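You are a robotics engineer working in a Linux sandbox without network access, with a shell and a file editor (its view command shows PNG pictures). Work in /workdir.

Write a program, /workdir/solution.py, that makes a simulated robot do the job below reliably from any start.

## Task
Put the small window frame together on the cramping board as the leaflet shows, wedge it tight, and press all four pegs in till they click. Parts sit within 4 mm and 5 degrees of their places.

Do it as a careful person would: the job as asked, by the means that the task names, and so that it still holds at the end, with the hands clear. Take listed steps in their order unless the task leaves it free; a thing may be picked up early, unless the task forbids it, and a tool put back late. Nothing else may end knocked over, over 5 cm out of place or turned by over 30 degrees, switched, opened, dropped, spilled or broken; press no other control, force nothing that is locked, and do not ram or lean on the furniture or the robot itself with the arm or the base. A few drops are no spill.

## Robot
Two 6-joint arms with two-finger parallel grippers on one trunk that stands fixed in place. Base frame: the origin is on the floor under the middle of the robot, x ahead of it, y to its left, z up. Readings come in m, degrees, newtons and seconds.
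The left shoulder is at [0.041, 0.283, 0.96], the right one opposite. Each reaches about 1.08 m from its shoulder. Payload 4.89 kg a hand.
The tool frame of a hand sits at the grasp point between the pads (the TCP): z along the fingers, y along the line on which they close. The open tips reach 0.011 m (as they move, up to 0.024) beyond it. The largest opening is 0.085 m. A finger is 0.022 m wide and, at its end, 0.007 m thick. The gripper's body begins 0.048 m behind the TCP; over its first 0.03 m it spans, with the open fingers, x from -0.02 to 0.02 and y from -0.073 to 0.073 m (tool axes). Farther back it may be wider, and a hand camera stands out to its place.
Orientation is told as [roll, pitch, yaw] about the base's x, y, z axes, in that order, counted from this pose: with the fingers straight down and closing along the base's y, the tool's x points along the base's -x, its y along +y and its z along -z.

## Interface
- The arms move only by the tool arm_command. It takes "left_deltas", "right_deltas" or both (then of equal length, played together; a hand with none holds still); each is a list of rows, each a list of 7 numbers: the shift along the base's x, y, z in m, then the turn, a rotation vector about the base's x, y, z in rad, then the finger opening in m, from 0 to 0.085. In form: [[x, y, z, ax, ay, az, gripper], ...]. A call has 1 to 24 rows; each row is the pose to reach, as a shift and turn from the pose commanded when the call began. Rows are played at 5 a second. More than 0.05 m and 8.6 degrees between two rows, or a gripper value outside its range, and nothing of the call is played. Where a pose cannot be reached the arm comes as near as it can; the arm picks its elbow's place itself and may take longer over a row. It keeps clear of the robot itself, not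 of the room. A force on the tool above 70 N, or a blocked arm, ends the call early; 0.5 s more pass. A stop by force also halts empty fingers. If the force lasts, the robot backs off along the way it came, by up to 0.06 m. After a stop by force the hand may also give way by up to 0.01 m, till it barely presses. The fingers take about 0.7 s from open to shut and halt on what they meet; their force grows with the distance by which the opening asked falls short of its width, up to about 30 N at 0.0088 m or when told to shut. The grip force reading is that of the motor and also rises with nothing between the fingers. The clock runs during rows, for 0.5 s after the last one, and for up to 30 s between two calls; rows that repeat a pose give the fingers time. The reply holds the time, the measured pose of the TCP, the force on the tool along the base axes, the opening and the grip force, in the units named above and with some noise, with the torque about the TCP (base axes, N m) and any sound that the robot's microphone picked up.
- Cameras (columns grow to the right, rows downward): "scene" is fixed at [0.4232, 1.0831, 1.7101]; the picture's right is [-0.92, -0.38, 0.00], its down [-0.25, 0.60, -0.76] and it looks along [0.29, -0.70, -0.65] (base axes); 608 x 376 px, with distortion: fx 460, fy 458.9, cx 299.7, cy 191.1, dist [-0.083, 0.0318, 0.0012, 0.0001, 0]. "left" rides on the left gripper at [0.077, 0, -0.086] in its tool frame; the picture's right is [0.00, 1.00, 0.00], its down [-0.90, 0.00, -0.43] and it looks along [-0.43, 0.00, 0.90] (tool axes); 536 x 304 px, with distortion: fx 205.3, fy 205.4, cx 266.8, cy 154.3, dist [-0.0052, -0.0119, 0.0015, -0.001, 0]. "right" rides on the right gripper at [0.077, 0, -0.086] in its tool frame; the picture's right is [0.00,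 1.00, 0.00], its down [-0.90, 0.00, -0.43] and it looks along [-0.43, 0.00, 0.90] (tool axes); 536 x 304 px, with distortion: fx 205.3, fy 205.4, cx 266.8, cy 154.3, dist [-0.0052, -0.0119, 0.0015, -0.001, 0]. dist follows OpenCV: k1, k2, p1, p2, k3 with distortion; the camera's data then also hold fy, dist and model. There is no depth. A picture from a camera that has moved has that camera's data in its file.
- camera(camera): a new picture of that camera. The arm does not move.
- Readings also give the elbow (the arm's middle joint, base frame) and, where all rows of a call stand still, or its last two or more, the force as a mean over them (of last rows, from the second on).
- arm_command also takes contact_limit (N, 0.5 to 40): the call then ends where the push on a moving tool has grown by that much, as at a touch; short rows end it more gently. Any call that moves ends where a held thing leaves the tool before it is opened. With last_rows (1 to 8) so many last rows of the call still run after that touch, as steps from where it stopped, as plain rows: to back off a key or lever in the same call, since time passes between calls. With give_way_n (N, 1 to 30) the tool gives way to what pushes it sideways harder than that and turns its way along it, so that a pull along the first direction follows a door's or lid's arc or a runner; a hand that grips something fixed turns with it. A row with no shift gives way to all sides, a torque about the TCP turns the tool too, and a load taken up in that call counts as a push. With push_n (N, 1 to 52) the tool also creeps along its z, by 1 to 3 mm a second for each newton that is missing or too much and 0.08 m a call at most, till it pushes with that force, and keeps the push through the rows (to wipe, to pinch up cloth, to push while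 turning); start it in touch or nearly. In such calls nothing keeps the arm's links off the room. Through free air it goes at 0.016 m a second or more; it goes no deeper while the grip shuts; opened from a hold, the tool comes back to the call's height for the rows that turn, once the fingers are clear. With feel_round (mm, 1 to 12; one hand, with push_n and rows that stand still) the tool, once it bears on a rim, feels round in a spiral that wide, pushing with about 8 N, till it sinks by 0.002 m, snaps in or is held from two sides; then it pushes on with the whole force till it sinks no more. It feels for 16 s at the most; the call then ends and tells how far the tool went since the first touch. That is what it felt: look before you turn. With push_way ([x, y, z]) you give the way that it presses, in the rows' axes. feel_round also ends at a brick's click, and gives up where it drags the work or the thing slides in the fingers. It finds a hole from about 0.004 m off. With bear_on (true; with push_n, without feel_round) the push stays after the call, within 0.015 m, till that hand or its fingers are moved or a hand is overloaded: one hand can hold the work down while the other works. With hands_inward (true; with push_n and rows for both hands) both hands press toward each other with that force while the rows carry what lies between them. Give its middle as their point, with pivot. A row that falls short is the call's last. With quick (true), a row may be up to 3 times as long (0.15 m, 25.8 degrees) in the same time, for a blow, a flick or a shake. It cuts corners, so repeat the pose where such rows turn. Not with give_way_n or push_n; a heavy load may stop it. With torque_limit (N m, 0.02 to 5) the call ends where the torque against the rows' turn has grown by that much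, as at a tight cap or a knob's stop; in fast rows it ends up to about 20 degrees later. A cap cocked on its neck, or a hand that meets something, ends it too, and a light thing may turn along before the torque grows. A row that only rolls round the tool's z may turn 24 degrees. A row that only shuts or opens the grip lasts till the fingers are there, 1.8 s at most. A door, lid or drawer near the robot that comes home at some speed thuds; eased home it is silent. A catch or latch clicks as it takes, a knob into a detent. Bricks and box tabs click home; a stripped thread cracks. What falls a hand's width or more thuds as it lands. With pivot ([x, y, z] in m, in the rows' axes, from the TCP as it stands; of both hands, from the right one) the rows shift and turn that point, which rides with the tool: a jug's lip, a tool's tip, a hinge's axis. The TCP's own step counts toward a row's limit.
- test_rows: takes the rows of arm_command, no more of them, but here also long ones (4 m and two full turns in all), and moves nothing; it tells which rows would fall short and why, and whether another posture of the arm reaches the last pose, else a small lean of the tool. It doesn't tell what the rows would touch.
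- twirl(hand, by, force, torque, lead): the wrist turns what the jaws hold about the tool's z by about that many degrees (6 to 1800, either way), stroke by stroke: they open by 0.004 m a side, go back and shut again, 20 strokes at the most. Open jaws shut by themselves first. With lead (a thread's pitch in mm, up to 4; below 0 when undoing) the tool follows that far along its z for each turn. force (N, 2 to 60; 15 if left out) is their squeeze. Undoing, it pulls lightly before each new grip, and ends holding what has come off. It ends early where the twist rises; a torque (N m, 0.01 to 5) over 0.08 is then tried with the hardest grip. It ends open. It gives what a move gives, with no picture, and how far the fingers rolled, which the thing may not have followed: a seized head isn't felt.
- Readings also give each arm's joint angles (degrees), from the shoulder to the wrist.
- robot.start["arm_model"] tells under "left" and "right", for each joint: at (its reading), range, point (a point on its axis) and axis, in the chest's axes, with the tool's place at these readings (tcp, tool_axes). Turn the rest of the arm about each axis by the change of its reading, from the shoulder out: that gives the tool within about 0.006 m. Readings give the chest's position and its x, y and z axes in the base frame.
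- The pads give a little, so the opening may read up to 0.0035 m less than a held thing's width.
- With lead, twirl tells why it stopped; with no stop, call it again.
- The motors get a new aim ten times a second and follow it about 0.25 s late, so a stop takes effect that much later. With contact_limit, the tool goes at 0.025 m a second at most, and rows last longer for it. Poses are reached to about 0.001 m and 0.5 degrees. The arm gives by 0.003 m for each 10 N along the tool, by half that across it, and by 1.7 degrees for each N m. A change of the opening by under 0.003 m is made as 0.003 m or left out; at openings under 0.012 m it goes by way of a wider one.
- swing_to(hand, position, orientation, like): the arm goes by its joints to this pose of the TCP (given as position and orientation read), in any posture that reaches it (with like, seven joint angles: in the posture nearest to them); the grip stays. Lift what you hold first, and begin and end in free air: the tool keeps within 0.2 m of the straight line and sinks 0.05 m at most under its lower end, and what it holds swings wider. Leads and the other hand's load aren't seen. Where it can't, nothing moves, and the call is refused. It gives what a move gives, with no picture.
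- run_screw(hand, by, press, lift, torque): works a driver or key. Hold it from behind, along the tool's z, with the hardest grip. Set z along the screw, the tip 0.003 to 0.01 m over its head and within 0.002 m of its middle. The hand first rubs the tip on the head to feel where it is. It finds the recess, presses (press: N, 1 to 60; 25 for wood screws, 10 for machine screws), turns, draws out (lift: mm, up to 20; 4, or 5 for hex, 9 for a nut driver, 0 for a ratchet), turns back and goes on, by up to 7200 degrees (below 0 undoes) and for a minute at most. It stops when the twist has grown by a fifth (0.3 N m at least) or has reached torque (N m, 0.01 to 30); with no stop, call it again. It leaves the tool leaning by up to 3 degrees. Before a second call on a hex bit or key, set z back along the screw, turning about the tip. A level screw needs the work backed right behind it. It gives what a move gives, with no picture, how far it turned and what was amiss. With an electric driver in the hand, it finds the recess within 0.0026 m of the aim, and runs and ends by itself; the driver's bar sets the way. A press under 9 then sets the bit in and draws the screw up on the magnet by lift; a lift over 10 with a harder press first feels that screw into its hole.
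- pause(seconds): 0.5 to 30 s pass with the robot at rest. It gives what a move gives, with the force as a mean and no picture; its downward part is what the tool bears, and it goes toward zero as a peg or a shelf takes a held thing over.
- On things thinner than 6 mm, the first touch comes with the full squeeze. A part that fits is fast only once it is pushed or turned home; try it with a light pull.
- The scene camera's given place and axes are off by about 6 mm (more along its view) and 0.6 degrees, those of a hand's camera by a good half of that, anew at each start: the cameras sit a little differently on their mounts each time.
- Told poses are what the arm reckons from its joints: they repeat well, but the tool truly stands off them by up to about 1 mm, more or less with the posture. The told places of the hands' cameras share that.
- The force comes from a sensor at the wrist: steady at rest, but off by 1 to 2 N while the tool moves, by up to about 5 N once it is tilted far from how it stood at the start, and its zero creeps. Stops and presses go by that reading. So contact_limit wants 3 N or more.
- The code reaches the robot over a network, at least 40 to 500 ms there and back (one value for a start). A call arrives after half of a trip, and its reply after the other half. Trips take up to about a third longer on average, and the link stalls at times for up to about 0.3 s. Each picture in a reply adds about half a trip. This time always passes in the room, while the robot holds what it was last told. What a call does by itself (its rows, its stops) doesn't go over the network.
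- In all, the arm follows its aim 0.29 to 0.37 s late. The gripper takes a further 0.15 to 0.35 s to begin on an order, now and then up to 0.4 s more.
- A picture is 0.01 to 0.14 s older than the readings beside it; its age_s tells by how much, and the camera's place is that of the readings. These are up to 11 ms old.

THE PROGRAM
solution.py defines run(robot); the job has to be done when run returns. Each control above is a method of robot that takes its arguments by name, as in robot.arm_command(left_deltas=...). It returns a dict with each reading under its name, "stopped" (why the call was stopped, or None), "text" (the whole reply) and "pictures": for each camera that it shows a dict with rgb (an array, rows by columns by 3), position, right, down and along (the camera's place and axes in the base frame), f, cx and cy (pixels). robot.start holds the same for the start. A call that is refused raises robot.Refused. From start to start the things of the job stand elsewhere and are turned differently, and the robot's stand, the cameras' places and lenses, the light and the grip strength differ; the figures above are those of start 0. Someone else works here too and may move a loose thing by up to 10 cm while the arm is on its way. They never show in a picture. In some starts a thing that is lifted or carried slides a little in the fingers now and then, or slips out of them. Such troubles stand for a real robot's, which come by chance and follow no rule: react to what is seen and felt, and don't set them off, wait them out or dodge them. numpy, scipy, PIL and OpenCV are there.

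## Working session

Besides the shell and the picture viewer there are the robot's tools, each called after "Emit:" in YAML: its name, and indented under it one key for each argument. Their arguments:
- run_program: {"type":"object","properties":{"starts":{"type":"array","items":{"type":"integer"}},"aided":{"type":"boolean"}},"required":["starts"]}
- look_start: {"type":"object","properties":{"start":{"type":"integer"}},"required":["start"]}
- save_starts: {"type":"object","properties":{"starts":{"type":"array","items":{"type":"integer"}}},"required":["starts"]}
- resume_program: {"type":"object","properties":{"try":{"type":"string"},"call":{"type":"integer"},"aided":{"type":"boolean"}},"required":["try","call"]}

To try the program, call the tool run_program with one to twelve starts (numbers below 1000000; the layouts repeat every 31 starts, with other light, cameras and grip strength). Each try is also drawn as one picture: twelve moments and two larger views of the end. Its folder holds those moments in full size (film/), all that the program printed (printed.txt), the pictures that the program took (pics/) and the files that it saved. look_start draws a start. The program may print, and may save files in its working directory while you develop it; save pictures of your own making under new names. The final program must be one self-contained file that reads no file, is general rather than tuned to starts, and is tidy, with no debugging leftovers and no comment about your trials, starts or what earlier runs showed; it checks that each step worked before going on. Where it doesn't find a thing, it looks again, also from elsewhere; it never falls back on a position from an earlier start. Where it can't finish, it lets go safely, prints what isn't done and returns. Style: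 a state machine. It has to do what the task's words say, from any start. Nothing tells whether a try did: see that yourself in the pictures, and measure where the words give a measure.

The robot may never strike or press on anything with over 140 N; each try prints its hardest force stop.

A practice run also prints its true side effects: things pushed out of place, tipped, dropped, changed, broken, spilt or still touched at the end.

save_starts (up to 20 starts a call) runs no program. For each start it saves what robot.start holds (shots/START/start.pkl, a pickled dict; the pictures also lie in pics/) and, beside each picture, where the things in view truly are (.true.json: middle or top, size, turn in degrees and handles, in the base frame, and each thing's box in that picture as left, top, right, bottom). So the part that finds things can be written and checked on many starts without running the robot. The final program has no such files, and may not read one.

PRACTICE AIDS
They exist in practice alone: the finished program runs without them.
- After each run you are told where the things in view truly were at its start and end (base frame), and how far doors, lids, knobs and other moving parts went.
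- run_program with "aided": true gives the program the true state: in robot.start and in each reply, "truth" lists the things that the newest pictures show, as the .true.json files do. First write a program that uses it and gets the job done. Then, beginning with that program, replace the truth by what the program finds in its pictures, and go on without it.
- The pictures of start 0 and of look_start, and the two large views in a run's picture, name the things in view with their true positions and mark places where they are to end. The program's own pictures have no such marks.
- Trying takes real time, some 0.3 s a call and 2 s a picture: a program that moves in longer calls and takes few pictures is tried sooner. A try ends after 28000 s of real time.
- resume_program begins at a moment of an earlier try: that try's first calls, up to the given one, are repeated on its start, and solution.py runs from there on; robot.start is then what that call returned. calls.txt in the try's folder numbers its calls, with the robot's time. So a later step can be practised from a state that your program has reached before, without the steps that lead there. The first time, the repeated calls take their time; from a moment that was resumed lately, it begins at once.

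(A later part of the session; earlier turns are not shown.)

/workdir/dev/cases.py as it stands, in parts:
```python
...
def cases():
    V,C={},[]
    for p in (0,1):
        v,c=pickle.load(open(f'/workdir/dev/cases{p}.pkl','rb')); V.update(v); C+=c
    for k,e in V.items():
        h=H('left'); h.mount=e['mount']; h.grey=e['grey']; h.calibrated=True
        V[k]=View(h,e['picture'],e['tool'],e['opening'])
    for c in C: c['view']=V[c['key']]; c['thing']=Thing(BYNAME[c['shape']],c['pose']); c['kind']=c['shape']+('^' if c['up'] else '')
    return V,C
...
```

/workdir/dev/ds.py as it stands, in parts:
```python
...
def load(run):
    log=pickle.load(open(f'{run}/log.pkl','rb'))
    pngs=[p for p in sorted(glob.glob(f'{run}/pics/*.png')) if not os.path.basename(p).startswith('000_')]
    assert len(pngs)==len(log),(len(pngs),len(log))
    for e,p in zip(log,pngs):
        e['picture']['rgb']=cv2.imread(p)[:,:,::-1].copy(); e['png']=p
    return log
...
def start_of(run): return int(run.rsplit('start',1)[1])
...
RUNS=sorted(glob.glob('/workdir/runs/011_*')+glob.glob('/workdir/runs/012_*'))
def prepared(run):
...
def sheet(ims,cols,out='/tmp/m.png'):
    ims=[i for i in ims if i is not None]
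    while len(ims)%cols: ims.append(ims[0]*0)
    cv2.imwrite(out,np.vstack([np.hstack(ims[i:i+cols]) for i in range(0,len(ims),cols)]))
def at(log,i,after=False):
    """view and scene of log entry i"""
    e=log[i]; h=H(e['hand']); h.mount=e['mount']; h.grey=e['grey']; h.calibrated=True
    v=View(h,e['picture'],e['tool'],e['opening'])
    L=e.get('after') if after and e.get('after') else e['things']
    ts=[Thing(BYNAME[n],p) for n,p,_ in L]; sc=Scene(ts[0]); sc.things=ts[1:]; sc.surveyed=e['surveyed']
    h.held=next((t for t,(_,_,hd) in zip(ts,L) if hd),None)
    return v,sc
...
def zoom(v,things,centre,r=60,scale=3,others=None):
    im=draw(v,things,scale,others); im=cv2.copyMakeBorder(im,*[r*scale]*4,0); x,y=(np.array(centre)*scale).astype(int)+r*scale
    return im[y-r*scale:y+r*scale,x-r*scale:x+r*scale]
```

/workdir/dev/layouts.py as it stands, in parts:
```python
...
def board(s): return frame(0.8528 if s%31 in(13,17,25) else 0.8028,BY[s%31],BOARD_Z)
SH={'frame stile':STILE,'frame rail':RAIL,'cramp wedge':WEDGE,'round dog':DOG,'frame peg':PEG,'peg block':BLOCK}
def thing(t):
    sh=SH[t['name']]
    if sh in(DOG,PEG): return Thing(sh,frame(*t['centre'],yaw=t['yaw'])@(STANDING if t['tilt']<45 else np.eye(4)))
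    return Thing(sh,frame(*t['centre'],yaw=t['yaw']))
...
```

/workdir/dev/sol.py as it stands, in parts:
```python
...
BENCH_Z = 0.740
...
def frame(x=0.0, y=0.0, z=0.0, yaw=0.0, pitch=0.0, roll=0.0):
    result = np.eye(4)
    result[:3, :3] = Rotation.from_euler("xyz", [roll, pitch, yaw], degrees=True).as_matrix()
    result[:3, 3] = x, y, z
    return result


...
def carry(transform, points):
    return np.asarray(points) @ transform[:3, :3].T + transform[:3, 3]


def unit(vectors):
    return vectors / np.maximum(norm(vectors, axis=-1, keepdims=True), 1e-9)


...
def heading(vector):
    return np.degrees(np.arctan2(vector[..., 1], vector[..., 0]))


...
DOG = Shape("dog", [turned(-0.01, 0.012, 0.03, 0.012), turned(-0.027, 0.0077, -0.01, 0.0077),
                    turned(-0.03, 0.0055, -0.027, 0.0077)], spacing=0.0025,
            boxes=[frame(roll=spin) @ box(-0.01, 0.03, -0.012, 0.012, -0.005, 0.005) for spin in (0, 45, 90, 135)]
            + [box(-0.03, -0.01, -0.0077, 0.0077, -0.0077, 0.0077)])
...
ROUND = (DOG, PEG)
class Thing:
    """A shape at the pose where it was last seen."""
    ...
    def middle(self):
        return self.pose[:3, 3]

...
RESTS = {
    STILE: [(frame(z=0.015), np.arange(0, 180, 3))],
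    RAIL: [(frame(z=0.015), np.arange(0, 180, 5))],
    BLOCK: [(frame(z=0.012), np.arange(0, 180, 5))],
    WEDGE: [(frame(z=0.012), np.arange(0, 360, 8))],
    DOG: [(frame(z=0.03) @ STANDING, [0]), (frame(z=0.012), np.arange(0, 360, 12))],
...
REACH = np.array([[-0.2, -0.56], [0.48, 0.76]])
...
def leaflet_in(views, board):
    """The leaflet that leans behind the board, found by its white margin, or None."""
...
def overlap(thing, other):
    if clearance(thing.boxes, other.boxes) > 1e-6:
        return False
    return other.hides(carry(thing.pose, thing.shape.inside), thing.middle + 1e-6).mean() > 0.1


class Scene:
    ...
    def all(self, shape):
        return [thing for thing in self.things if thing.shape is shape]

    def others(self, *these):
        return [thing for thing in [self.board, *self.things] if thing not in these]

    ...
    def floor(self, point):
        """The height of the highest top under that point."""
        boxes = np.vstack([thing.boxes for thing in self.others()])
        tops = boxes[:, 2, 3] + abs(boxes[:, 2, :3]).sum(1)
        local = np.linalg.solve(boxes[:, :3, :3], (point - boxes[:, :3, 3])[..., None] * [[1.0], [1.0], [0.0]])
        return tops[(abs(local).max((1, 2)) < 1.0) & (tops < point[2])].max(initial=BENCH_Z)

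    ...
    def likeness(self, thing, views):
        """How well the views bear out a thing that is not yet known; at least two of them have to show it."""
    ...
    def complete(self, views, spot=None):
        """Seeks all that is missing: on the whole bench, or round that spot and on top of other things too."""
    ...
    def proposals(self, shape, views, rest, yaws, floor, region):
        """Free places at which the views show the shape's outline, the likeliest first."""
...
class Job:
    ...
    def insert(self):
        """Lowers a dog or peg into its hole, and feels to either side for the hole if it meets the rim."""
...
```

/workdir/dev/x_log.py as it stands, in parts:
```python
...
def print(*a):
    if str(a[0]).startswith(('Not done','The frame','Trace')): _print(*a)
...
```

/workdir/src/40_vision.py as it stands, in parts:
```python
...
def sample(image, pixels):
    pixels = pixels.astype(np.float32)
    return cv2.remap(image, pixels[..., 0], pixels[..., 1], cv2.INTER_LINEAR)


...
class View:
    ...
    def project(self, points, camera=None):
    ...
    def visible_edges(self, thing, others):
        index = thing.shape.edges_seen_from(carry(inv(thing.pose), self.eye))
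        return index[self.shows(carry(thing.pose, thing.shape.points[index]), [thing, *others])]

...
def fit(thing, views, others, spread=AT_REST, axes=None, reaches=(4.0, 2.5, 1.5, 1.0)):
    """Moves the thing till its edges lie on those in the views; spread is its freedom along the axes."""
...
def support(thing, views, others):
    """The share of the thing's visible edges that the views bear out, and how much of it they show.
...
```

```bash
cd /workdir/dev; cat > t_miss.py <<'E'
from ds import *
for run in [r for r in RUNS if str(start_of(r)) in sys.argv[1:]]:
    sc,vs,tr,log=prepared(run); sc.things.append(leaflet_in(vs,sc.board)); sc.complete(vs)
    for t in tr:
        if t['name'] in SH and not any(norm(o.middle-t['centre'])<.006 for o in sc.things):
            best=None
            for yaw in ([t['yaw']] if SH[t['name']] not in ROUND else range(0,360,15)):
                th=thing(dict(t,yaw=yaw)); fit(th,vs,sc.others()); s=support(th,vs,sc.others())[0]
                if not best or s>best[0]: best=s,th
            th=best[1]
            print(start_of(run),t['name'],np.round(carry(inv(sc.board.pose),th.middle),3),round(best[0],2),round(sc.likeness(th,vs),2),[(i,*np.round(support(th,[v],sc.others()),2).tolist()) for i,v in enumerate(vs) if support(th,[v],sc.others())[1]>0])
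E
export OMP_NUM_THREADS=1; (python t_miss.py 23 7 2>&1 | tail -20 & python t_miss.py 2 1 2>&1 | tail -20; wait)
```

```text
23 cramp wedge [-0.099  0.541 -0.01 ] 0.97 0.0 [(4, 0.97, 1.0)]
7 cramp wedge [-0.075  0.508 -0.01 ] 0.89 0.0 [(4, 0.93, 1.0), (5, 0.55, 0.1)]
2 round dog [ 0.085 -0.212 -0.01 ] 0.42 0.42 [(0, 0.36, 0.86), (1, 0.43, 0.87), (2, 0.38, 0.79), (7, 0.34, 0.85), (10, 0.34, 0.84), (11, 0.48, 0.75), (12, 0.69, 0.7), (13, 0.41, 0.15)]
1 cramp wedge [-0.091  0.531 -0.01 ] 0.9 0.0 [(4, 0.94, 1.0), (8, 0.36, 0.06)]
1 round dog [ 0.029 -0.367  0.008] 0.81 0.82 [(0, 0.63, 0.44), (7, 0.77, 0.39), (9, 0.7, 0.11), (10, 0.75, 0.58), (11, 0.96, 0.68), (12, 1.0, 0.36)]
```

```bash
cd /workdir/dev; cat > /tmp/a.py <<'E'
import sys; sys.path.insert(0,'/workdir/dev')
from ds import *
ims=[]
for run,idx in (('/workdir/runs/011_start2',(0,2,10,12)),('/workdir/runs/012_start1',(0,7,10,11))):
    sc,vs,tr,log=prepared(run); sc.things.append(leaflet_in(vs,sc.board)); sc.complete(vs)
    t=[t for t in tr if t['name']=='round dog' and not any(norm(o.middle-t['centre'])<.006 for o in sc.things)][0]
    best=None
    for yaw in range(0,360,15):
        th=thing(dict(t,yaw=yaw)); fit(th,vs,sc.others()); s=support(th,vs,sc.others())[0]
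        if not best or s>best[0]: best=s,th
    th=best[1]; print(t, [o.shape.name for o in sc.others() if overlap(th,o)], sc.floor(np.r_[th.middle[:2],.75]))
    for rest,yaws in RESTS[DOG]:
        print([round(norm(p[:3,3]-th.middle)*1000) for p in itertools.islice(sc.proposals(DOG,vs,rest,yaws,BENCH_Z,REACH+sc.board.middle[:2]),40)])
    ims+=[zoom(vs[i],[th],vs[i].project(th.middle[None])[0],45,4,sc.others()) for i in idx]
sheet(ims,4)
E
python /tmp/a.py
```

```text
{'name': 'round dog', 'centre': [0.892, -0.288, 0.752], 'size': [0.024, 0.024, 0.06], 'yaw': -93.0, 'tilt': 90, 'foot_top_z': [0.738, 0.766]} [] 0.74
[905, 307, 966, 916, 514, 909, 926, 642, 319, 633, 883, 342, 392, 291, 946, 389, 968, 900, 331, 325, 417, 292, 358, 664, 203, 382, 378, 150, 296, 765, 344, 917, 352, 344, 877, 348, 262, 388, 949, 308]
[431, 924, 929, 921, 8, 438, 15, 442, 940, 335, 396, 376, 379, 953, 417, 900, 898, 397, 418, 895, 369, 328, 393, 413, 361, 918, 196, 308, 390, 399, 975, 352, 373, 528, 335, 349, 375, 972, 405, 354]
{'name': 'round dog', 'centre': [0.831, -0.297, 0.77], 'size': [0.024, 0.024, 0.06], 'yaw': 61.0, 'tilt': 0, 'foot_top_z': [0.74, 0.8]} [] 0.74
[1, 1052, 925, 165, 859, 737, 900, 1070, 1108, 1029, 879, 309, 1026, 225, 323, 174, 244, 786, 1093, 776, 240, 1036, 197, 894, 772, 190, 1116, 1066, 876, 820, 237, 172, 224, 971, 911, 766, 1128, 765, 193, 406]
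[284, 290, 934, 276, 886, 246, 452, 207, 232, 1068, 1043, 267, 1099, 1087, 259, 474, 251, 262, 237, 137, 1067, 406, 223, 228, 423, 440, 512, 361, 525, 216, 1044, 1072, 227, 492, 250, 211, 532, 378, 951, 913]
```

View /tmp/m.png

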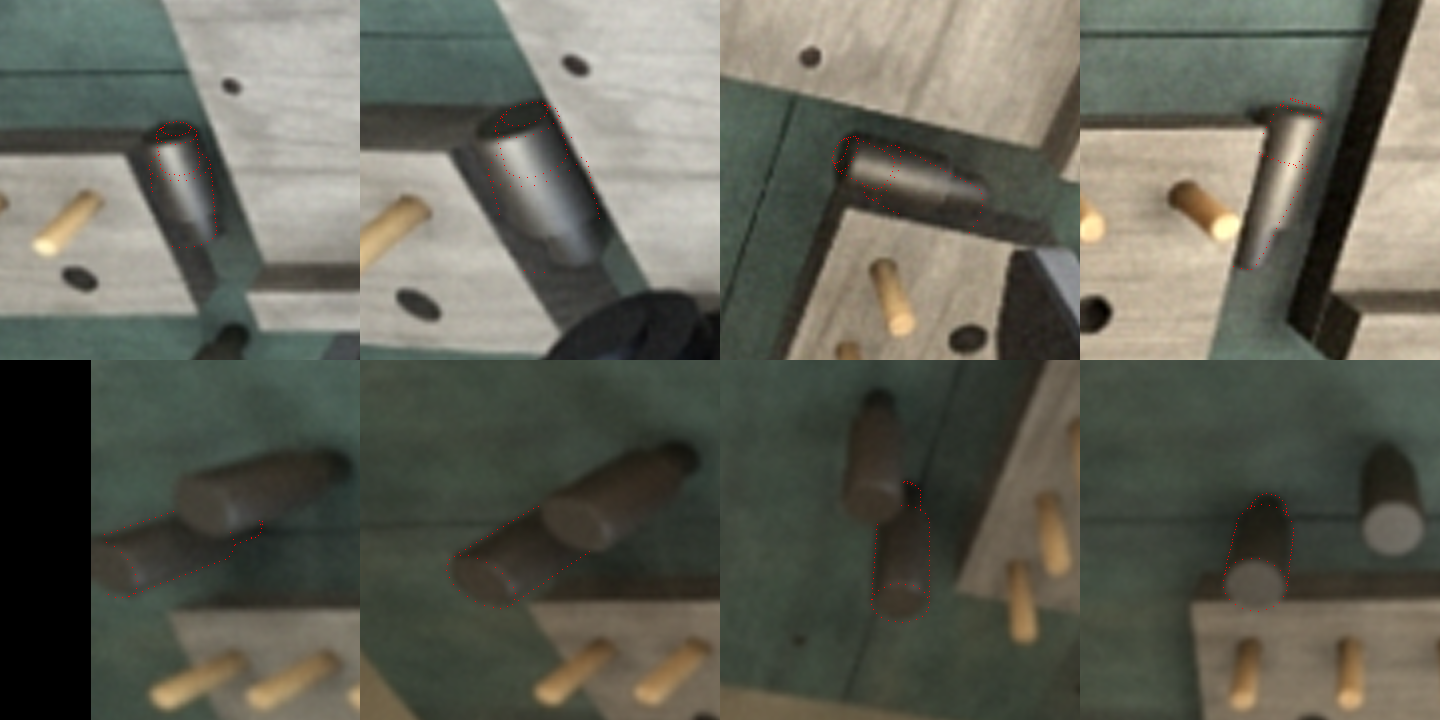

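```bash
cd /workdir/dev; cat > /tmp/a.py <<'E'
import sys; sys.path.insert(0,'/workdir/dev')
from ds import *
run='/workdir/runs/011_start2'
sc,vs,tr,log=prepared(run); sc.things.append(leaflet_in(vs,sc.board)); sc.complete(vs)
ims=[]
for yaw in (177,):
  for dofit in (0,1):
    th=Thing(DOG,frame(.892,-.288,.752,yaw))
    if dofit: fit(th,vs,sc.others())
    print(np.round(th.middle,4),heading(th.axis),[(i,*np.round(support(th,[v],sc.others()),2).tolist()) for i,v in enumerate(vs) if support(th,[v],sc.others())[1]>0])
    ims+=[zoom(vs[i],[th],vs[i].project(th.middle[None])[0],35,5,sc.others()) for i in (2,10,11,12)]
for i in (2,10,11,12):
    v=vs[i]; c=v.project(th.middle[None])[0].astype(int); t=cv2.GaussianBlur(v.tone,(0,0),.7)[c[1]-35:c[1]+35,c[0]-35:c[0]+35]
    g=(t[...,1]/(t[...,0]+25)); ims.append(cv2.cvtColor(cv2.resize(np.uint8(np.clip(128+g*400,0,255)),(350,350),interpolation=cv2.INTER_CUBIC),cv2.COLOR_GRAY2BGR))
sheet(ims,4)
E
python /tmp/a.py
```

```text
[ 0.892 -0.288  0.752] 177.0 [(0, 0.31, 0.76), (1, 0.45, 0.73), (2, 0.45, 0.36), (7, 0.35, 0.76), (10, 0.39, 0.76), (11, 0.64, 0.53), (12, 0.33, 0.57), (13, 0.43, 0.5)]
[ 0.8926 -0.2905  0.752 ] 172.74475296592405 [(0, 0.28, 0.76), (1, 0.46, 0.76), (2, 0.34, 0.43), (7, 0.42, 0.76), (10, 0.4, 0.76), (11, 0.65, 0.46), (12, 0.53, 0.51), (13, 0.43, 0.45)]
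```

View /tmp/m.png

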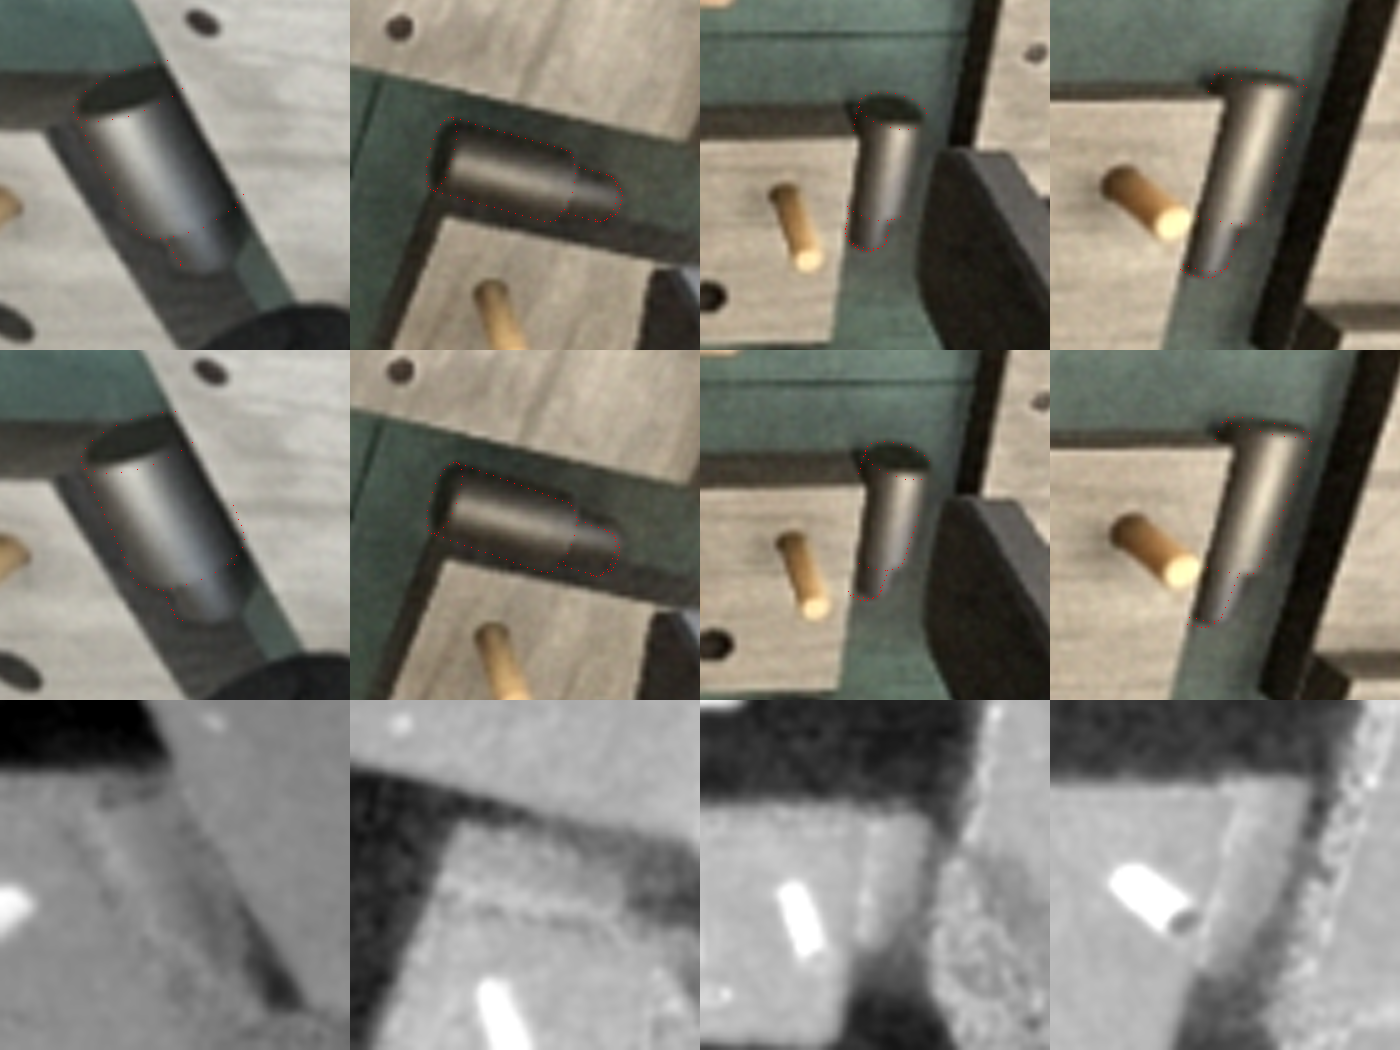

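```bash
cd /workdir/dev; cat > mk_dogs.py <<'E'
from ds import *
V,out={},[]
def add(key,v,t,others):
    sh,shown=support(t,[v],others)
    if shown>0.3 and norm(t.corners-v.eye,axis=1).min()<0.40:
        V[key]=dict(picture=v.picture,tool=v.tool,opening=v.opening,mount=v.hand.mount,grey=v.hand.grey)
        out.append(dict(key=key,shape='dog',pose=t.pose,up=False,label='true',old=sh,shown=shown,index=v.visible_edges(t,others)))
for run in [r for r in RUNS if start_of(r) in(2,16,18)]:
    sc,vs,tr,log=prepared(run); sc.things.append(leaflet_in(vs,sc.board)); sc.complete(vs)
    t=[t for t in tr if t['name']=='round dog' and t['tilt']>80][0]
    known=[o for o in sc.all(DOG) if not o.upright]
    th=known[0] if known else Thing(DOG,frame(.892,-.289,.752,176)); print(t['centre'],t['yaw'],np.round(th.middle,3),heading(th.axis))
    for i,v in enumerate(vs):
        x=Thing(DOG,th.pose); fit(x,[v],sc.others(th),reaches=(1.0,)); add((run,i,'d'),v,x,sc.others(th))
log=load('/workdir/runs/015_start3')
for i in (49,53,57,58):
    v,sc=at(log,i,True); d=min(sc.all(DOG),key=lambda t:norm(t.middle-[.705,.055,.77])); best=None
    for yaw in range(0,360,20):
        x=Thing(DOG,frame(.698,.053,.774,yaw)); fit(x,[v],sc.others(d)); s=support(x,[v],sc.others(d))[0]
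        if not best or s>best[0]: best=s,x
    print(best[0],best[1].middle,heading(best[1].axis)); add(('3',i),v,best[1],sc.others(d))
pickle.dump((V,out),open('/workdir/dev/cases2.pkl','wb')); print(len(out))
E
python mk_dogs.py; sed -i 's/for p in (0,1):/for p in (0,1,2):/' cases.py; cat > /tmp/a.py <<'E'
import sys; sys.path.insert(0,'/workdir/dev')
from t_score import *
D=[c for c in C if c['shape']=='dog']
for kw in [dict(k=0,alo=.01,ahi=.03),dict(k=0,ori=(.9,.45,0),alo=.01,ahi=.03),dict(k=0,ori=(.7,.3,0),alo=.01,ahi=.03),dict(k=0,ori=(.7,.3,0),alo=.006,ahi=.02),dict(k=0,ori=(.9,.45,0),alo=.006,ahi=.02),dict(k=41,lo=.6,hi=1.2,ori=(.9,.45,0),alo=.01,ahi=.03),dict(k=41,lo=.6,hi=1.4,ori=(.7,.3,0),alo=.006,ahi=.02),dict(k=41,lo=1.2,hi=2.4,ori=(.9,.45,0),alo=.01,ahi=.03)]:
    s=np.array([sc(c,tol=(1.8,1.0),**kw) for c in D]); P=lambda m,q:np.round(np.percentile(s[m],q),2)
    print(kw,'\n   lying',P([c['label']=='true' and not c['up'] for c in D],[0,10,25,50]),'up',P([c['label']=='true' and c['up'] for c in D],[0,10,50]),'false lying',P([c['label']!='true' and not c['up'] for c in D],[50,90,99]),'false up',P([c['label']!='true' and c['up'] for c in D],[50,90,99]))
E
python /tmp/a.py
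```

```text
[0.892, -0.288, 0.752] -93.0 [ 0.892 -0.289  0.752] 176.0
[0.98, -0.288, 0.752] -81.0 [ 0.98  -0.289  0.752] 9.603036869069474
[0.868, -0.253, 0.752] 7.0 [ 0.868 -0.254  0.752] -82.24828649247975
0.8140856128370675 [0.69919221 0.05450364 0.774     ] -151.93268698398967
0.6053370782166289 [0.69945648 0.05277913 0.774     ] -157.98643860912142
0.6433205822572707 [0.69926602 0.0537259  0.774     ] -152.47031503765007
0.8508638492706756 [0.69975793 0.05394188 0.774     ] -152.53529690053333
18
{'k': 0, 'alo': 0.01, 'ahi': 0.03} 
   lying [0.69 0.75 0.82 0.87] up [0.72 0.8  0.91] false lying [0.48 0.63 0.75] false up [0.38 0.58 0.7 ]
{'k': 0, 'ori': (0.9, 0.45, 0), 'alo': 0.01, 'ahi': 0.03} 
   lying [0.45 0.5  0.6  0.66] up [0.67 0.76 0.87] false lying [0.36 0.48 0.57] false up [0.24 0.38 0.52]
{'k': 0, 'ori': (0.7, 0.3, 0), 'alo': 0.01, 'ahi': 0.03} 
   lying [0.39 0.43 0.52 0.58] up [0.61 0.71 0.83] false lying [0.3  0.42 0.53] false up [0.19 0.3  0.47]
{'k': 0, 'ori': (0.7, 0.3, 0), 'alo': 0.006, 'ahi': 0.02} 
   lying [0.39 0.43 0.52 0.58] up [0.62 0.71 0.83] false lying [0.35 0.46 0.56] false up [0.25 0.36 0.49]
{'k': 0, 'ori': (0.9, 0.45, 0), 'alo': 0.006, 'ahi': 0.02} 
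   lying [0.45 0.5  0.6  0.66] up [0.67 0.76 0.87] false lying [0.42 0.53 0.63] false up [0.33 0.46 0.58]
{'k': 41, 'lo': 0.6, 'hi': 1.2, 'ori': (0.9, 0.45, 0), 'alo': 0.01, 'ahi': 0.03} 
   lying [0.44 0.49 0.58 0.63] up [0.66 0.76 0.87] false lying [0.34 0.46 0.56] false up [0.23 0.36 0.5 ]
{'k': 41, 'lo': 0.6, 'hi': 1.4, 'ori': (0.7, 0.3, 0), 'alo': 0.006, 'ahi': 0.02} 
   lying [0.37 0.41 0.51 0.56] up [0.58 0.71 0.83] false lying [0.3  0.41 0.51] false up [0.19 0.29 0.44]
{'k': 41, 'lo': 1.2, 'hi': 2.4, 'ori': (0.9, 0.45, 0), 'alo': 0.01, 'ahi': 0.03} 
   lying [0.28 0.34 0.41 0.56] up [0.48 0.7  0.83] false lying [0.2  0.34 0.5 ] false up [0.1  0.21 0.36]
```

```bash
cd /workdir/dev; cat > /tmp/a.py <<'E'
import sys; sys.path.insert(0,'/workdir/dev')
from t_score import *
D=[c for c in C if c['kind']=='dog']
def ridge(c):
    v,t=c['view'],c['thing']; side=unit(np.cross(t.axis,v.eye-t.middle))
    pts=t.middle+np.linspace(-0.005,0.025,6)[:,None,None]*t.axis+np.linspace(-.0105,.0105,11)[None,:,None]*side
    px=v.project(pts); L=sample(v.colour,px); ok=(sample(v.free,px)>0).all(1)
    if ok.sum()<2: return np.nan,np.nan,np.nan
    l=L[ok,:,1]; r=l.max(1)-np.maximum(l[:,0],l[:,-1]); r2=l.max(1)-(l[:,0]+l[:,-1])/2
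    return np.median(r),np.median(r2),np.median(L[ok,:,0])-v.hand.grey
R=np.array([ridge(c) for c in D]); t=np.array([c['label']=='true' for c in D]); s=np.array([sc(c,tol=(1.8,1.0),k=0,alo=.01,ahi=.03) for c in D])
np.set_printoptions(suppress=True,precision=2,linewidth=160)
print(np.c_[s,R][t].T)
f=~t&np.isfinite(R[:,0]); print(np.percentile(R[f],[50,75,90,97,99],axis=0).T)
f&=s>.65; print(np.c_[s,R][f].T[:,:40])
E
python /tmp/a.py
```

```text
[[ 0.91  0.9   0.88  0.9   0.94  0.71  0.76  0.85  0.97  0.75  0.69  0.87  0.9   0.93  0.85  0.93  0.88  0.87  0.94  0.83  0.78  0.81  0.84]
 [ 0.05  1.02  0.15  0.41  0.51  0.    1.01  0.98  0.07  0.05  0.89  0.16  0.41  0.    0.    0.01  0.    0.18  0.49  0.57  0.47  0.39  0.69]
 [ 0.14  1.21  0.5   0.43  0.71  0.31  1.08  1.05  0.24  0.3   1.08  0.51  0.43  0.15  0.25  0.19  0.2   0.57  0.69  0.61  0.76  0.52  0.82]
 [ 0.02  0.01 -0.   -0.   -0.01  0.01  0.    0.    0.01  0.02  0.02 -0.01 -0.    0.01  0.03  0.03  0.03  0.01 -0.01  0.03  0.03  0.05  0.05]]
[[0.02 0.05 0.09 0.18 0.36]
 [0.13 0.23 0.38 0.62 0.76]
 [0.01 0.03 0.07 0.13 0.22]]
[[ 0.71  0.69  0.68  0.66  0.73  0.75  0.77  0.73  0.75  0.77  0.67  0.67  0.69  0.8   0.71  0.73  0.7   0.65  0.67  0.68  0.65  0.68  0.65  0.72  0.72  0.67
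   0.68  0.72  0.7   0.74  0.65  0.71  0.72  0.67  0.68  0.71  0.75  0.71  0.73  0.79]
 [ 0.02  0.02  0.04  0.06  0.    0.02  0.    0.    0.02  0.    0.    0.    0.04  0.18  0.    0.07  0.08  0.06  0.33  0.37  0.    0.09  0.08  0.02  0.    0.
   0.    0.06  0.    0.    0.    0.01  0.12  0.    0.    0.05  0.04  0.01  0.01  0.  ]
 [ 0.16  0.09  0.15  0.13  0.04  0.09  0.03  0.04  0.09  0.03  0.33  0.33  0.09  0.31  0.25  0.21  0.14  0.37  0.38  0.63  0.29  0.13  0.09  0.08  0.15  0.45
   0.11  0.1   0.23  0.45  0.29  0.12  0.49  0.13  0.1   0.08  0.35  0.1   0.62  0.36]
 [-0.15  0.09  0.09  0.04 -0.12  0.05 -0.18 -0.12  0.05 -0.18 -0.   -0.    0.1  -0.2  -0.19 -0.19 -0.13  0.03  0.02  0.08  0.02  0.07 -0.01  0.04  0.02  0.06
  -0.14 -0.09  0.22  0.06  0.03  0.01 -0.06  0.14  0.03 -0.12 -0.04  0.06  0.06  0.02]]
```

```bash
cd /workdir && ls && wc -l src/*.py dev/*.py
```

```text
dev
pics
runs
shots
solution.py
src
start0
v
   124 src/10_geometry.py
   145 src/20_shapes.py
    58 src/30_hand.py
   199 src/40_vision.py
   244 src/50_scene.py
   115 src/60_arm.py
   273 src/70_plan.py
   504 src/80_job.py
    47 dev/ba0.py
     7 dev/build.py
    23 dev/cases.py
    33 dev/col.py
    69 dev/ds.py
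     9 dev/ed.py
    22 dev/geo.py
    10 dev/grid.py
    41 dev/head1.py
    24 dev/layouts.py
    30 dev/lib0.py
    28 dev/m1.py
     8 dev/m2.py
    17 dev/m3.py
    43 dev/mk_cases.py
    22 dev/mk_dogs.py
    21 dev/mock.py
    13 dev/mont.py
  1662 dev/sol.py
    14 dev/t_board.py
    11 dev/t_cal.py
    20 dev/t_dog.py
    12 dev/t_err.py
    14 dev/t_hunt.py
    13 dev/t_lie.py
    11 dev/t_miss.py
    21 dev/t_plan.py
    18 dev/t_route.py
    39 dev/t_score.py
    12 dev/t_slide.py
    11 dev/t_sup.py
    10 dev/t_survey.py
    14 dev/t_wedge.py
    55 dev/x_log.py
     7 dev/x_survey.py
  4073 total
```

```bash
cd /workdir && cat src/10_geometry.py src/20_shapes.py src/30_hand.py
```

```text
"""Builds the small window frame on the cramping board, wedges it and presses its pegs home.

The hand cameras are calibrated on the board, the parts are found by fitting their edges, and
every grip, push and route is checked against a box model of the arms and the bench. Lengths
are in metres, angles in degrees. A tool pose is (x, y, z, yaw, tilt, roll).
"""
import itertools

import cv2
import numpy as np
from numpy.linalg import inv, norm
from scipy.spatial.transform import Rotation

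BENCH_Z = 0.740
BOARD_Z = 0.762
UP = np.array([0.0, 0.0, 1.0])
CUBE = np.array(list(itertools.product((-1.0, 1.0), repeat=3)))
FINGERS_DOWN = np.diag([-1.0, 1.0, -1.0])


class Trouble(Exception):
    """A step went wrong in a way that a fresh look and another try may put right."""


# ---------------------------------------------------------------- geometry

def frame(x=0.0, y=0.0, z=0.0, yaw=0.0, pitch=0.0, roll=0.0):
    result = np.eye(4)
    result[:3, :3] = Rotation.from_euler("xyz", [roll, pitch, yaw], degrees=True).as_matrix()
    result[:3, 3] = x, y, z
    return result


def nudge(change):
    """The frame for a small shift and a rotation vector in degrees."""
    result = np.eye(4)
    result[:3, :3] = cv2.Rodrigues(np.radians(change[3:]))[0]
    result[:3, 3] = change[:3]
    return result


def carry(transform, points):
    return np.asarray(points) @ transform[:3, :3].T + transform[:3, 3]


def unit(vectors):
    return vectors / np.maximum(norm(vectors, axis=-1, keepdims=True), 1e-9)


def wrap(angle):
    return (angle + 180.0) % 360.0 - 180.0


def heading(vector):
    return np.degrees(np.arctan2(vector[..., 1], vector[..., 0]))


def ramp(value, low, high):
    return np.clip((value - low) / (high - low), 0.0, 1.0)


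def combinations(*choices):
    """One column for each list of choices, running through all their combinations."""
    return [grid.ravel() for grid in np.meshgrid(*choices, indexing="ij")]


def tool_frames(poses):
    poses = np.asarray(poses, float)
    flat = poses.reshape(-1, 6)
    frames = np.tile(np.eye(4), (len(flat), 1, 1))
    if len(flat):
        turns = Rotation.from_euler("ZXY", flat[:, [3, 5, 4]] * [1, 1, -1], degrees=True)
        frames[:, :3, :3] = turns.as_matrix() @ FINGERS_DOWN
        frames[:, :3, 3] = flat[:, :3]
    return frames.reshape(poses.shape[:-1] + (4, 4))


def tool_poses(frames):
    """Yaw and roll are those of the closing line, and tilt leans the fingers about that line."""
    closing = frames[..., :3, 1]
    yaw = wrap(heading(closing) - 90.0)
    roll = np.degrees(np.arcsin(np.clip(closing[..., 2], -1.0, 1.0)))
    tilt = np.degrees(np.arctan2(-frames[..., 2, 0], -frames[..., 2, 2]))
    return np.concatenate([frames[..., :3, 3], np.stack([yaw, tilt, roll], -1)], -1)


def shifted(pose, shift):
    return np.asarray(pose) + np.r_[shift, 0.0, 0.0, 0.0]


def box(x0, x1, y0, y1, z0, z1):
    """A box, as the map that stretches the cube from -1 to 1 over it."""
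    result = np.diag([abs(x1 - x0) / 2, abs(y1 - y0) / 2, abs(z1 - z0) / 2, 1.0])
    result[:3, 3] = (x0 + x1) / 2, (y0 + y1) / 2, (z0 + z1) / 2
    return result


def beams(starts, ends, side, radius):
    """Square boxes round the lines from starts to ends."""
    half = (ends - starts) / 2
    boxes = np.tile(np.eye(4), (len(starts), 1, 1))
    boxes[:, :3] = np.stack([half, side * radius, np.cross(unit(half), side) * radius, starts + half], -1)
    return boxes


def clearance(boxes, obstacles, enough=0.03):
    """The least gap between each row of boxes and the obstacles, by separating axes."""
    least = np.full(boxes.shape[:-2], enough)
    spans, middles = boxes[..., :3, :3], boxes[..., :3, 3]
    for obstacle in obstacles:
        half = norm(obstacle[:3, :3], axis=0)
        axes = (obstacle[:3, :3] / half).T
        offset = middles - obstacle[:3, 3]
        gap = (abs(offset @ axes.T) - half - abs(axes @ spans).sum(-1)).max(-1)
        near = gap < least
        if near.any():
            own = unit(spans[near].transpose(0, 2, 1))
            tests = np.concatenate([own, unit(np.cross(own[:, :, None], axes).reshape(-1, 9, 3))], 1)
            apart = (abs(tests @ offset[near][:, :, None])[..., 0] - abs(tests @ spans[near]).sum(-1)
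                     - abs(tests @ obstacle[:3, :3]).sum(-1))
            least[near] = np.minimum(least[near], np.maximum(gap[near], apart.max(-1)))
    return least.min(-1)


# ---------------------------------------------------------------- shapes

def oblong(x0, x1, y0, y1):
    return [(x0, y0), (x1, y0), (x1, y1), (x0, y1)]


def circle(x, y, radius, sides=16):
    turn = np.linspace(0.0, 2 * np.pi, sides, endpoint=False)
    return np.c_[x + radius * np.cos(turn), y + radius * np.sin(turn)]


def level(outline, z):
    return np.c_[outline, np.full(len(outline), z)]


def prism(outline, z0, z1):
    return level(outline, z0), level(outline, z1)


def turned(x0, radius0, x1, radius1):
    """A cylinder or a blunt cone along x."""
    return tuple(np.roll(level(circle(0.0, 0.0, radius, 24), x), 1, axis=1)
                 for x, radius in ((x0, radius0), (x1, radius1)))


class Shape:
    """Convex solids, each spanned between two outlines, and the rims of holes in their faces."""

    def __init__(self, name, solids, rims=(), spacing=0.004, boxes=None):
        self.name = name
        self.corners = [np.vstack(solid) for solid in solids]
        self.size = np.ptp(np.vstack(self.corners), axis=0)
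        self.boxes = np.array(boxes or [box(*np.c_[c.min(0), c.max(0)].ravel()) for c in self.corners])
        self.planes = []
        edges, skin = [], []
        for low, high in solids:
            middle = (low.mean(0) + high.mean(0)) / 2
            sides = unit(np.cross(np.roll(low, -1, 0) - low, high - low))
            sides *= np.sign(((low - middle) * sides).sum(1))[:, None]
            top = unit(high.mean(0) - middle)
            normals, anchors = np.vstack([sides, top, -top]), np.vstack([low, high[0], low[0]])
            self.planes.append(np.c_[normals, -(normals * anchors).sum(1)])
            for i in range(len(low)):
                edges += [(low[i - 1], low[i], sides[i - 1], -top, 0), (high[i - 1], high[i], sides[i - 1], top, 0),
                          (low[i], high[i], sides[i - 1], sides[i], 1 if len(low) > 8 else 0)]
            skin += [middle + 0.6 * (share * low + (1 - share) * high - middle) for share in (0.0, 0.5, 1.0)]
        for rim, normal in rims:
            edges += [(rim[i - 1], rim[i], normal, normal, 2) for i in range(len(rim))]
        samples = []
        for start, end, one, other, style in edges:
            count = max(1, round(norm(end - start) / spacing))
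            samples += [np.r_[start + (end - start) * (i + 0.5) / count, unit(end - start), one, other, style]
                        for i in range(count)]
        self.points, self.tangents, self.one, self.other, style = np.split(np.array(samples), [3, 6, 9, 12], 1)
        self.is_smooth, self.is_rim = style[:, 0] == 1, style[:, 0] == 2
        self.inside = np.vstack(skin)

    def edges_seen_from(self, eye):
        sight = unit(eye - self.points)
        one, other = (sight * self.one).sum(1), (sight * self.other).sum(1)
        facing = np.where(self.is_smooth, one * other < 0, np.maximum(one, other) > 0.25 * self.is_rim)
        return np.flatnonzero(facing & (abs((sight * self.tangents).sum(1)) < 0.95))


def holes(places, radius, z):
    return [(level(circle(x, y, radius), z), UP) for x, y in places]


def mortise(x):
    return level(oblong(x - 0.0155, x + 0.0155, -0.0055, 0.0055), 0.02)[:, [0, 2, 1]], np.array([0.0, 1.0, 0.0])


def tenon(way):
    outline = [(0.055, -0.015), (0.079, -0.015), (0.085, -0.012), (0.085, 0.012), (0.079, 0.015), (0.055, 0.015)]
    return prism(np.array(outline) * way, -0.005, 0.005)


DOG_HOLES = [(-0.0975, 0.085), (-0.0975, -0.085)]
STILE_HOLES = [(0.095, 0.005), (-0.095, 0.005)]
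BLOCK_HOLES = [(x, -0.024) for x in (-0.066, -0.022, 0.022, 0.066)]

BOARD = Shape("board",
              [prism(oblong(-0.15, 0.15, -0.18, 0.18), BENCH_Z - BOARD_Z, 0.0),
               prism(oblong(0.125, 0.15, -0.18, 0.18), 0.0, 0.022), prism(oblong(0.07, 0.125, 0.15, 0.18), 0.0, 0.022)],
              holes(DOG_HOLES, 0.008, 0.0) + holes(itertools.product((-0.135, 0.03), (-0.165, 0.165)), 0.004, 0.0),
              spacing=0.01)
LEAFLET = Shape("leaflet", [prism(oblong(0.0, 0.305, -0.21, 0.21), -0.002, 0.0)], spacing=0.01)
BLOCK = Shape("peg block", [prism(oblong(-0.09, 0.09, -0.0475, 0.0475), -0.012, 0.012)],
              holes([(-0.04, 0.024), (0.04, 0.024)], 0.008, 0.012))
STILE = Shape("stile", [prism(oblong(-0.15, 0.15, -0.02, 0.02), -0.015, 0.015)],
              holes(STILE_HOLES, 0.005, 0.015) + [mortise(-0.095), mortise(0.095)], spacing=0.006)
RAIL = Shape("rail", [prism(oblong(-0.055, 0.055, -0.022, 0.022), -0.015, 0.015), tenon(1), tenon(-1)],
             holes([(-0.07, 0.0), (0.07, 0.0)], 0.0053, 0.005))
WEDGE = Shape("wedge", [prism([(-0.05, -0.006), (0.05, -0.014), (0.05, 0.014), (-0.05, 0.006)], -0.012, 0.012)],
              spacing=0.003, boxes=[frame(y=0.01 * way, yaw=4.57 * way) @ box(-0.05, 0.05, 0.0, -0.012 * way, -0.012, 0.012)
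                                    for way in (1, -1)])
DOG = Shape("dog", [turned(-0.01, 0.012, 0.03, 0.012), turned(-0.027, 0.0077, -0.01, 0.0077),
                    turned(-0.03, 0.0055, -0.027, 0.0077)], spacing=0.0025,
            boxes=[frame(roll=spin) @ box(-0.01, 0.03, -0.012, 0.012, -0.005, 0.005) for spin in (0, 45, 90, 135)]
            + [box(-0.03, -0.01, -0.0077, 0.0077, -0.0077, 0.0077)])
PEG = Shape("peg", [turned(-0.016, 0.005, 0.025, 0.005), turned(-0.025, 0.0025, -0.016, 0.005)], spacing=0.002)
ROUND = (DOG, PEG)


class Thing:
    """A shape at the pose where it was last seen."""

    def __init__(self, shape, pose):
        self.shape, self.pose = shape, pose

    @property
    def middle(self):
        return self.pose[:3, 3]

    @property
    def axis(self):
        return self.pose[:3, 0]

    @property
    def upright(self):
        return abs(self.axis[2]) > 0.8

    @property
    def boxes(self):
        return self.pose @ self.shape.boxes

    @property
    def corners(self):
        return carry(self.pose, np.vstack(self.shape.corners))

    def hides(self, points, eye):
        """Which of the points lie behind or in this thing, as seen from the eye."""
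        back = inv(self.pose)
        points, eye = carry(back, points), carry(back, eye)
        hidden = np.zeros(len(points), bool)
        for planes in self.shape.planes:
            here = points @ planes[:, :3].T + planes[:, 3] + 0.0006
            there = planes[:, :3] @ eye + planes[:, 3] + 0.0006
            share = here / np.where(abs(here - there) < 1e-9, 1e-9, here - there)
            enters = np.where(here > 0, np.where(there < 0, share, 2.0), 0.0).max(1)
            leaves = np.where((here <= 0) & (there > 0), share, 1.0).min(1)
            hidden |= enters < leaves
        return hidden


# ---------------------------------------------------------------- the robot's shape

OPEN = 0.085
PAD = 0.011                                     # half the width of a finger
LENS = np.array([0.077, 0.0, -0.086])           # the camera, in the tool frame
UPPER_ARM, FOREARM, INBOARD, WRIST_LINK, WRIST_TO_TCP = 0.425, 0.392, 0.134, 0.1, 0.242


def tip_reach(opening):
    """How far the fingertips stand beyond the TCP."""
    return np.sqrt(0.0575 ** 2 - (opening / 2 - 0.0055) ** 2) - 0.033


def gripper_boxes(opening):
    """The tips and the fingers first, then the knuckles, the linkage, the body and the camera."""
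    tip, inner = tip_reach(opening), opening / 2
    pieces = [(PAD, inner + 0.0065, tip - 0.007, tip), (PAD, inner + 0.0125, tip - 0.042, tip - 0.007),
              (0.015, min(inner + 0.04, 0.075), -0.05, tip - 0.04)]
    return np.array([box(-half, half, way * inner, way * outer, z0, z1)
                     for half, outer, z0, z1 in pieces for way in (1, -1)]
                    + [box(-0.022, 0.022, -0.075, 0.075, -0.1, -0.046), box(-0.062, 0.045, -0.045, 0.045, -0.16, -0.08),
                       box(0.04, 0.106, -0.025, 0.025, -0.125, -0.074)])


class Posture:
    """The elbow-up posture of one arm for each of many tool frames."""

    def __init__(self, side, frames):
        self.side, self.frames = side, frames
        self.shoulder = np.array([0.06, 0.42 * side, 0.96])
        self.axis = frames[:, :3, 2]
        self.wrist = frames[:, :3, 3] - WRIST_TO_TCP * self.axis
        out = self.wrist - self.shoulder
        swing = np.arctan2(out[:, 1], out[:, 0]) + side * np.arcsin(INBOARD / np.maximum(norm(out[:, :2], axis=1), 0.2))
        self.ahead = np.c_[np.cos(swing), np.sin(swing), np.zeros(len(swing))]
        self.across = np.cross(UP, self.ahead)
        self.link = unit(np.cross(self.axis, self.across))
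        out = out - WRIST_LINK * self.link
        self.run, self.rise = (out * self.ahead).sum(1), out[:, 2]
        self.stretch = np.hypot(self.run, self.rise)
        self.twist = np.degrees(np.arccos(np.clip(-(frames[:, :3, 0] * self.link).sum(1), -1.0, 1.0)))
        self.in_reach = (self.stretch < 0.811) & (self.stretch > 0.25) & (self.twist < 168.0)

    def boxes(self):
        """The forearm and the three wrist housings, with a margin."""
        stretch = np.minimum(self.stretch, UPPER_ARM + FOREARM)
        lift = np.arctan2(self.rise, self.run) + np.arccos(
            np.clip((UPPER_ARM ** 2 + stretch ** 2 - FOREARM ** 2) / (2 * UPPER_ARM * stretch), -1.0, 1.0))
        elbow = self.shoulder + UPPER_ARM * (np.cos(lift)[:, None] * self.ahead + np.sin(lift)[:, None] * UP)
        inner = self.wrist - WRIST_LINK * self.link
        outward = self.side * self.across
        outer = inner + INBOARD * outward
        return np.stack([beams(elbow, outer, self.across, 0.05),
                         beams(inner, outer + 0.06 * outward, self.link, 0.055),
                         beams(inner - 0.065 * self.link, self.wrist, self.across, 0.055),
                         beams(self.wrist - 0.07 * self.axis, self.wrist + 0.1 * self.axis, self.link, 0.055)], 1)
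```

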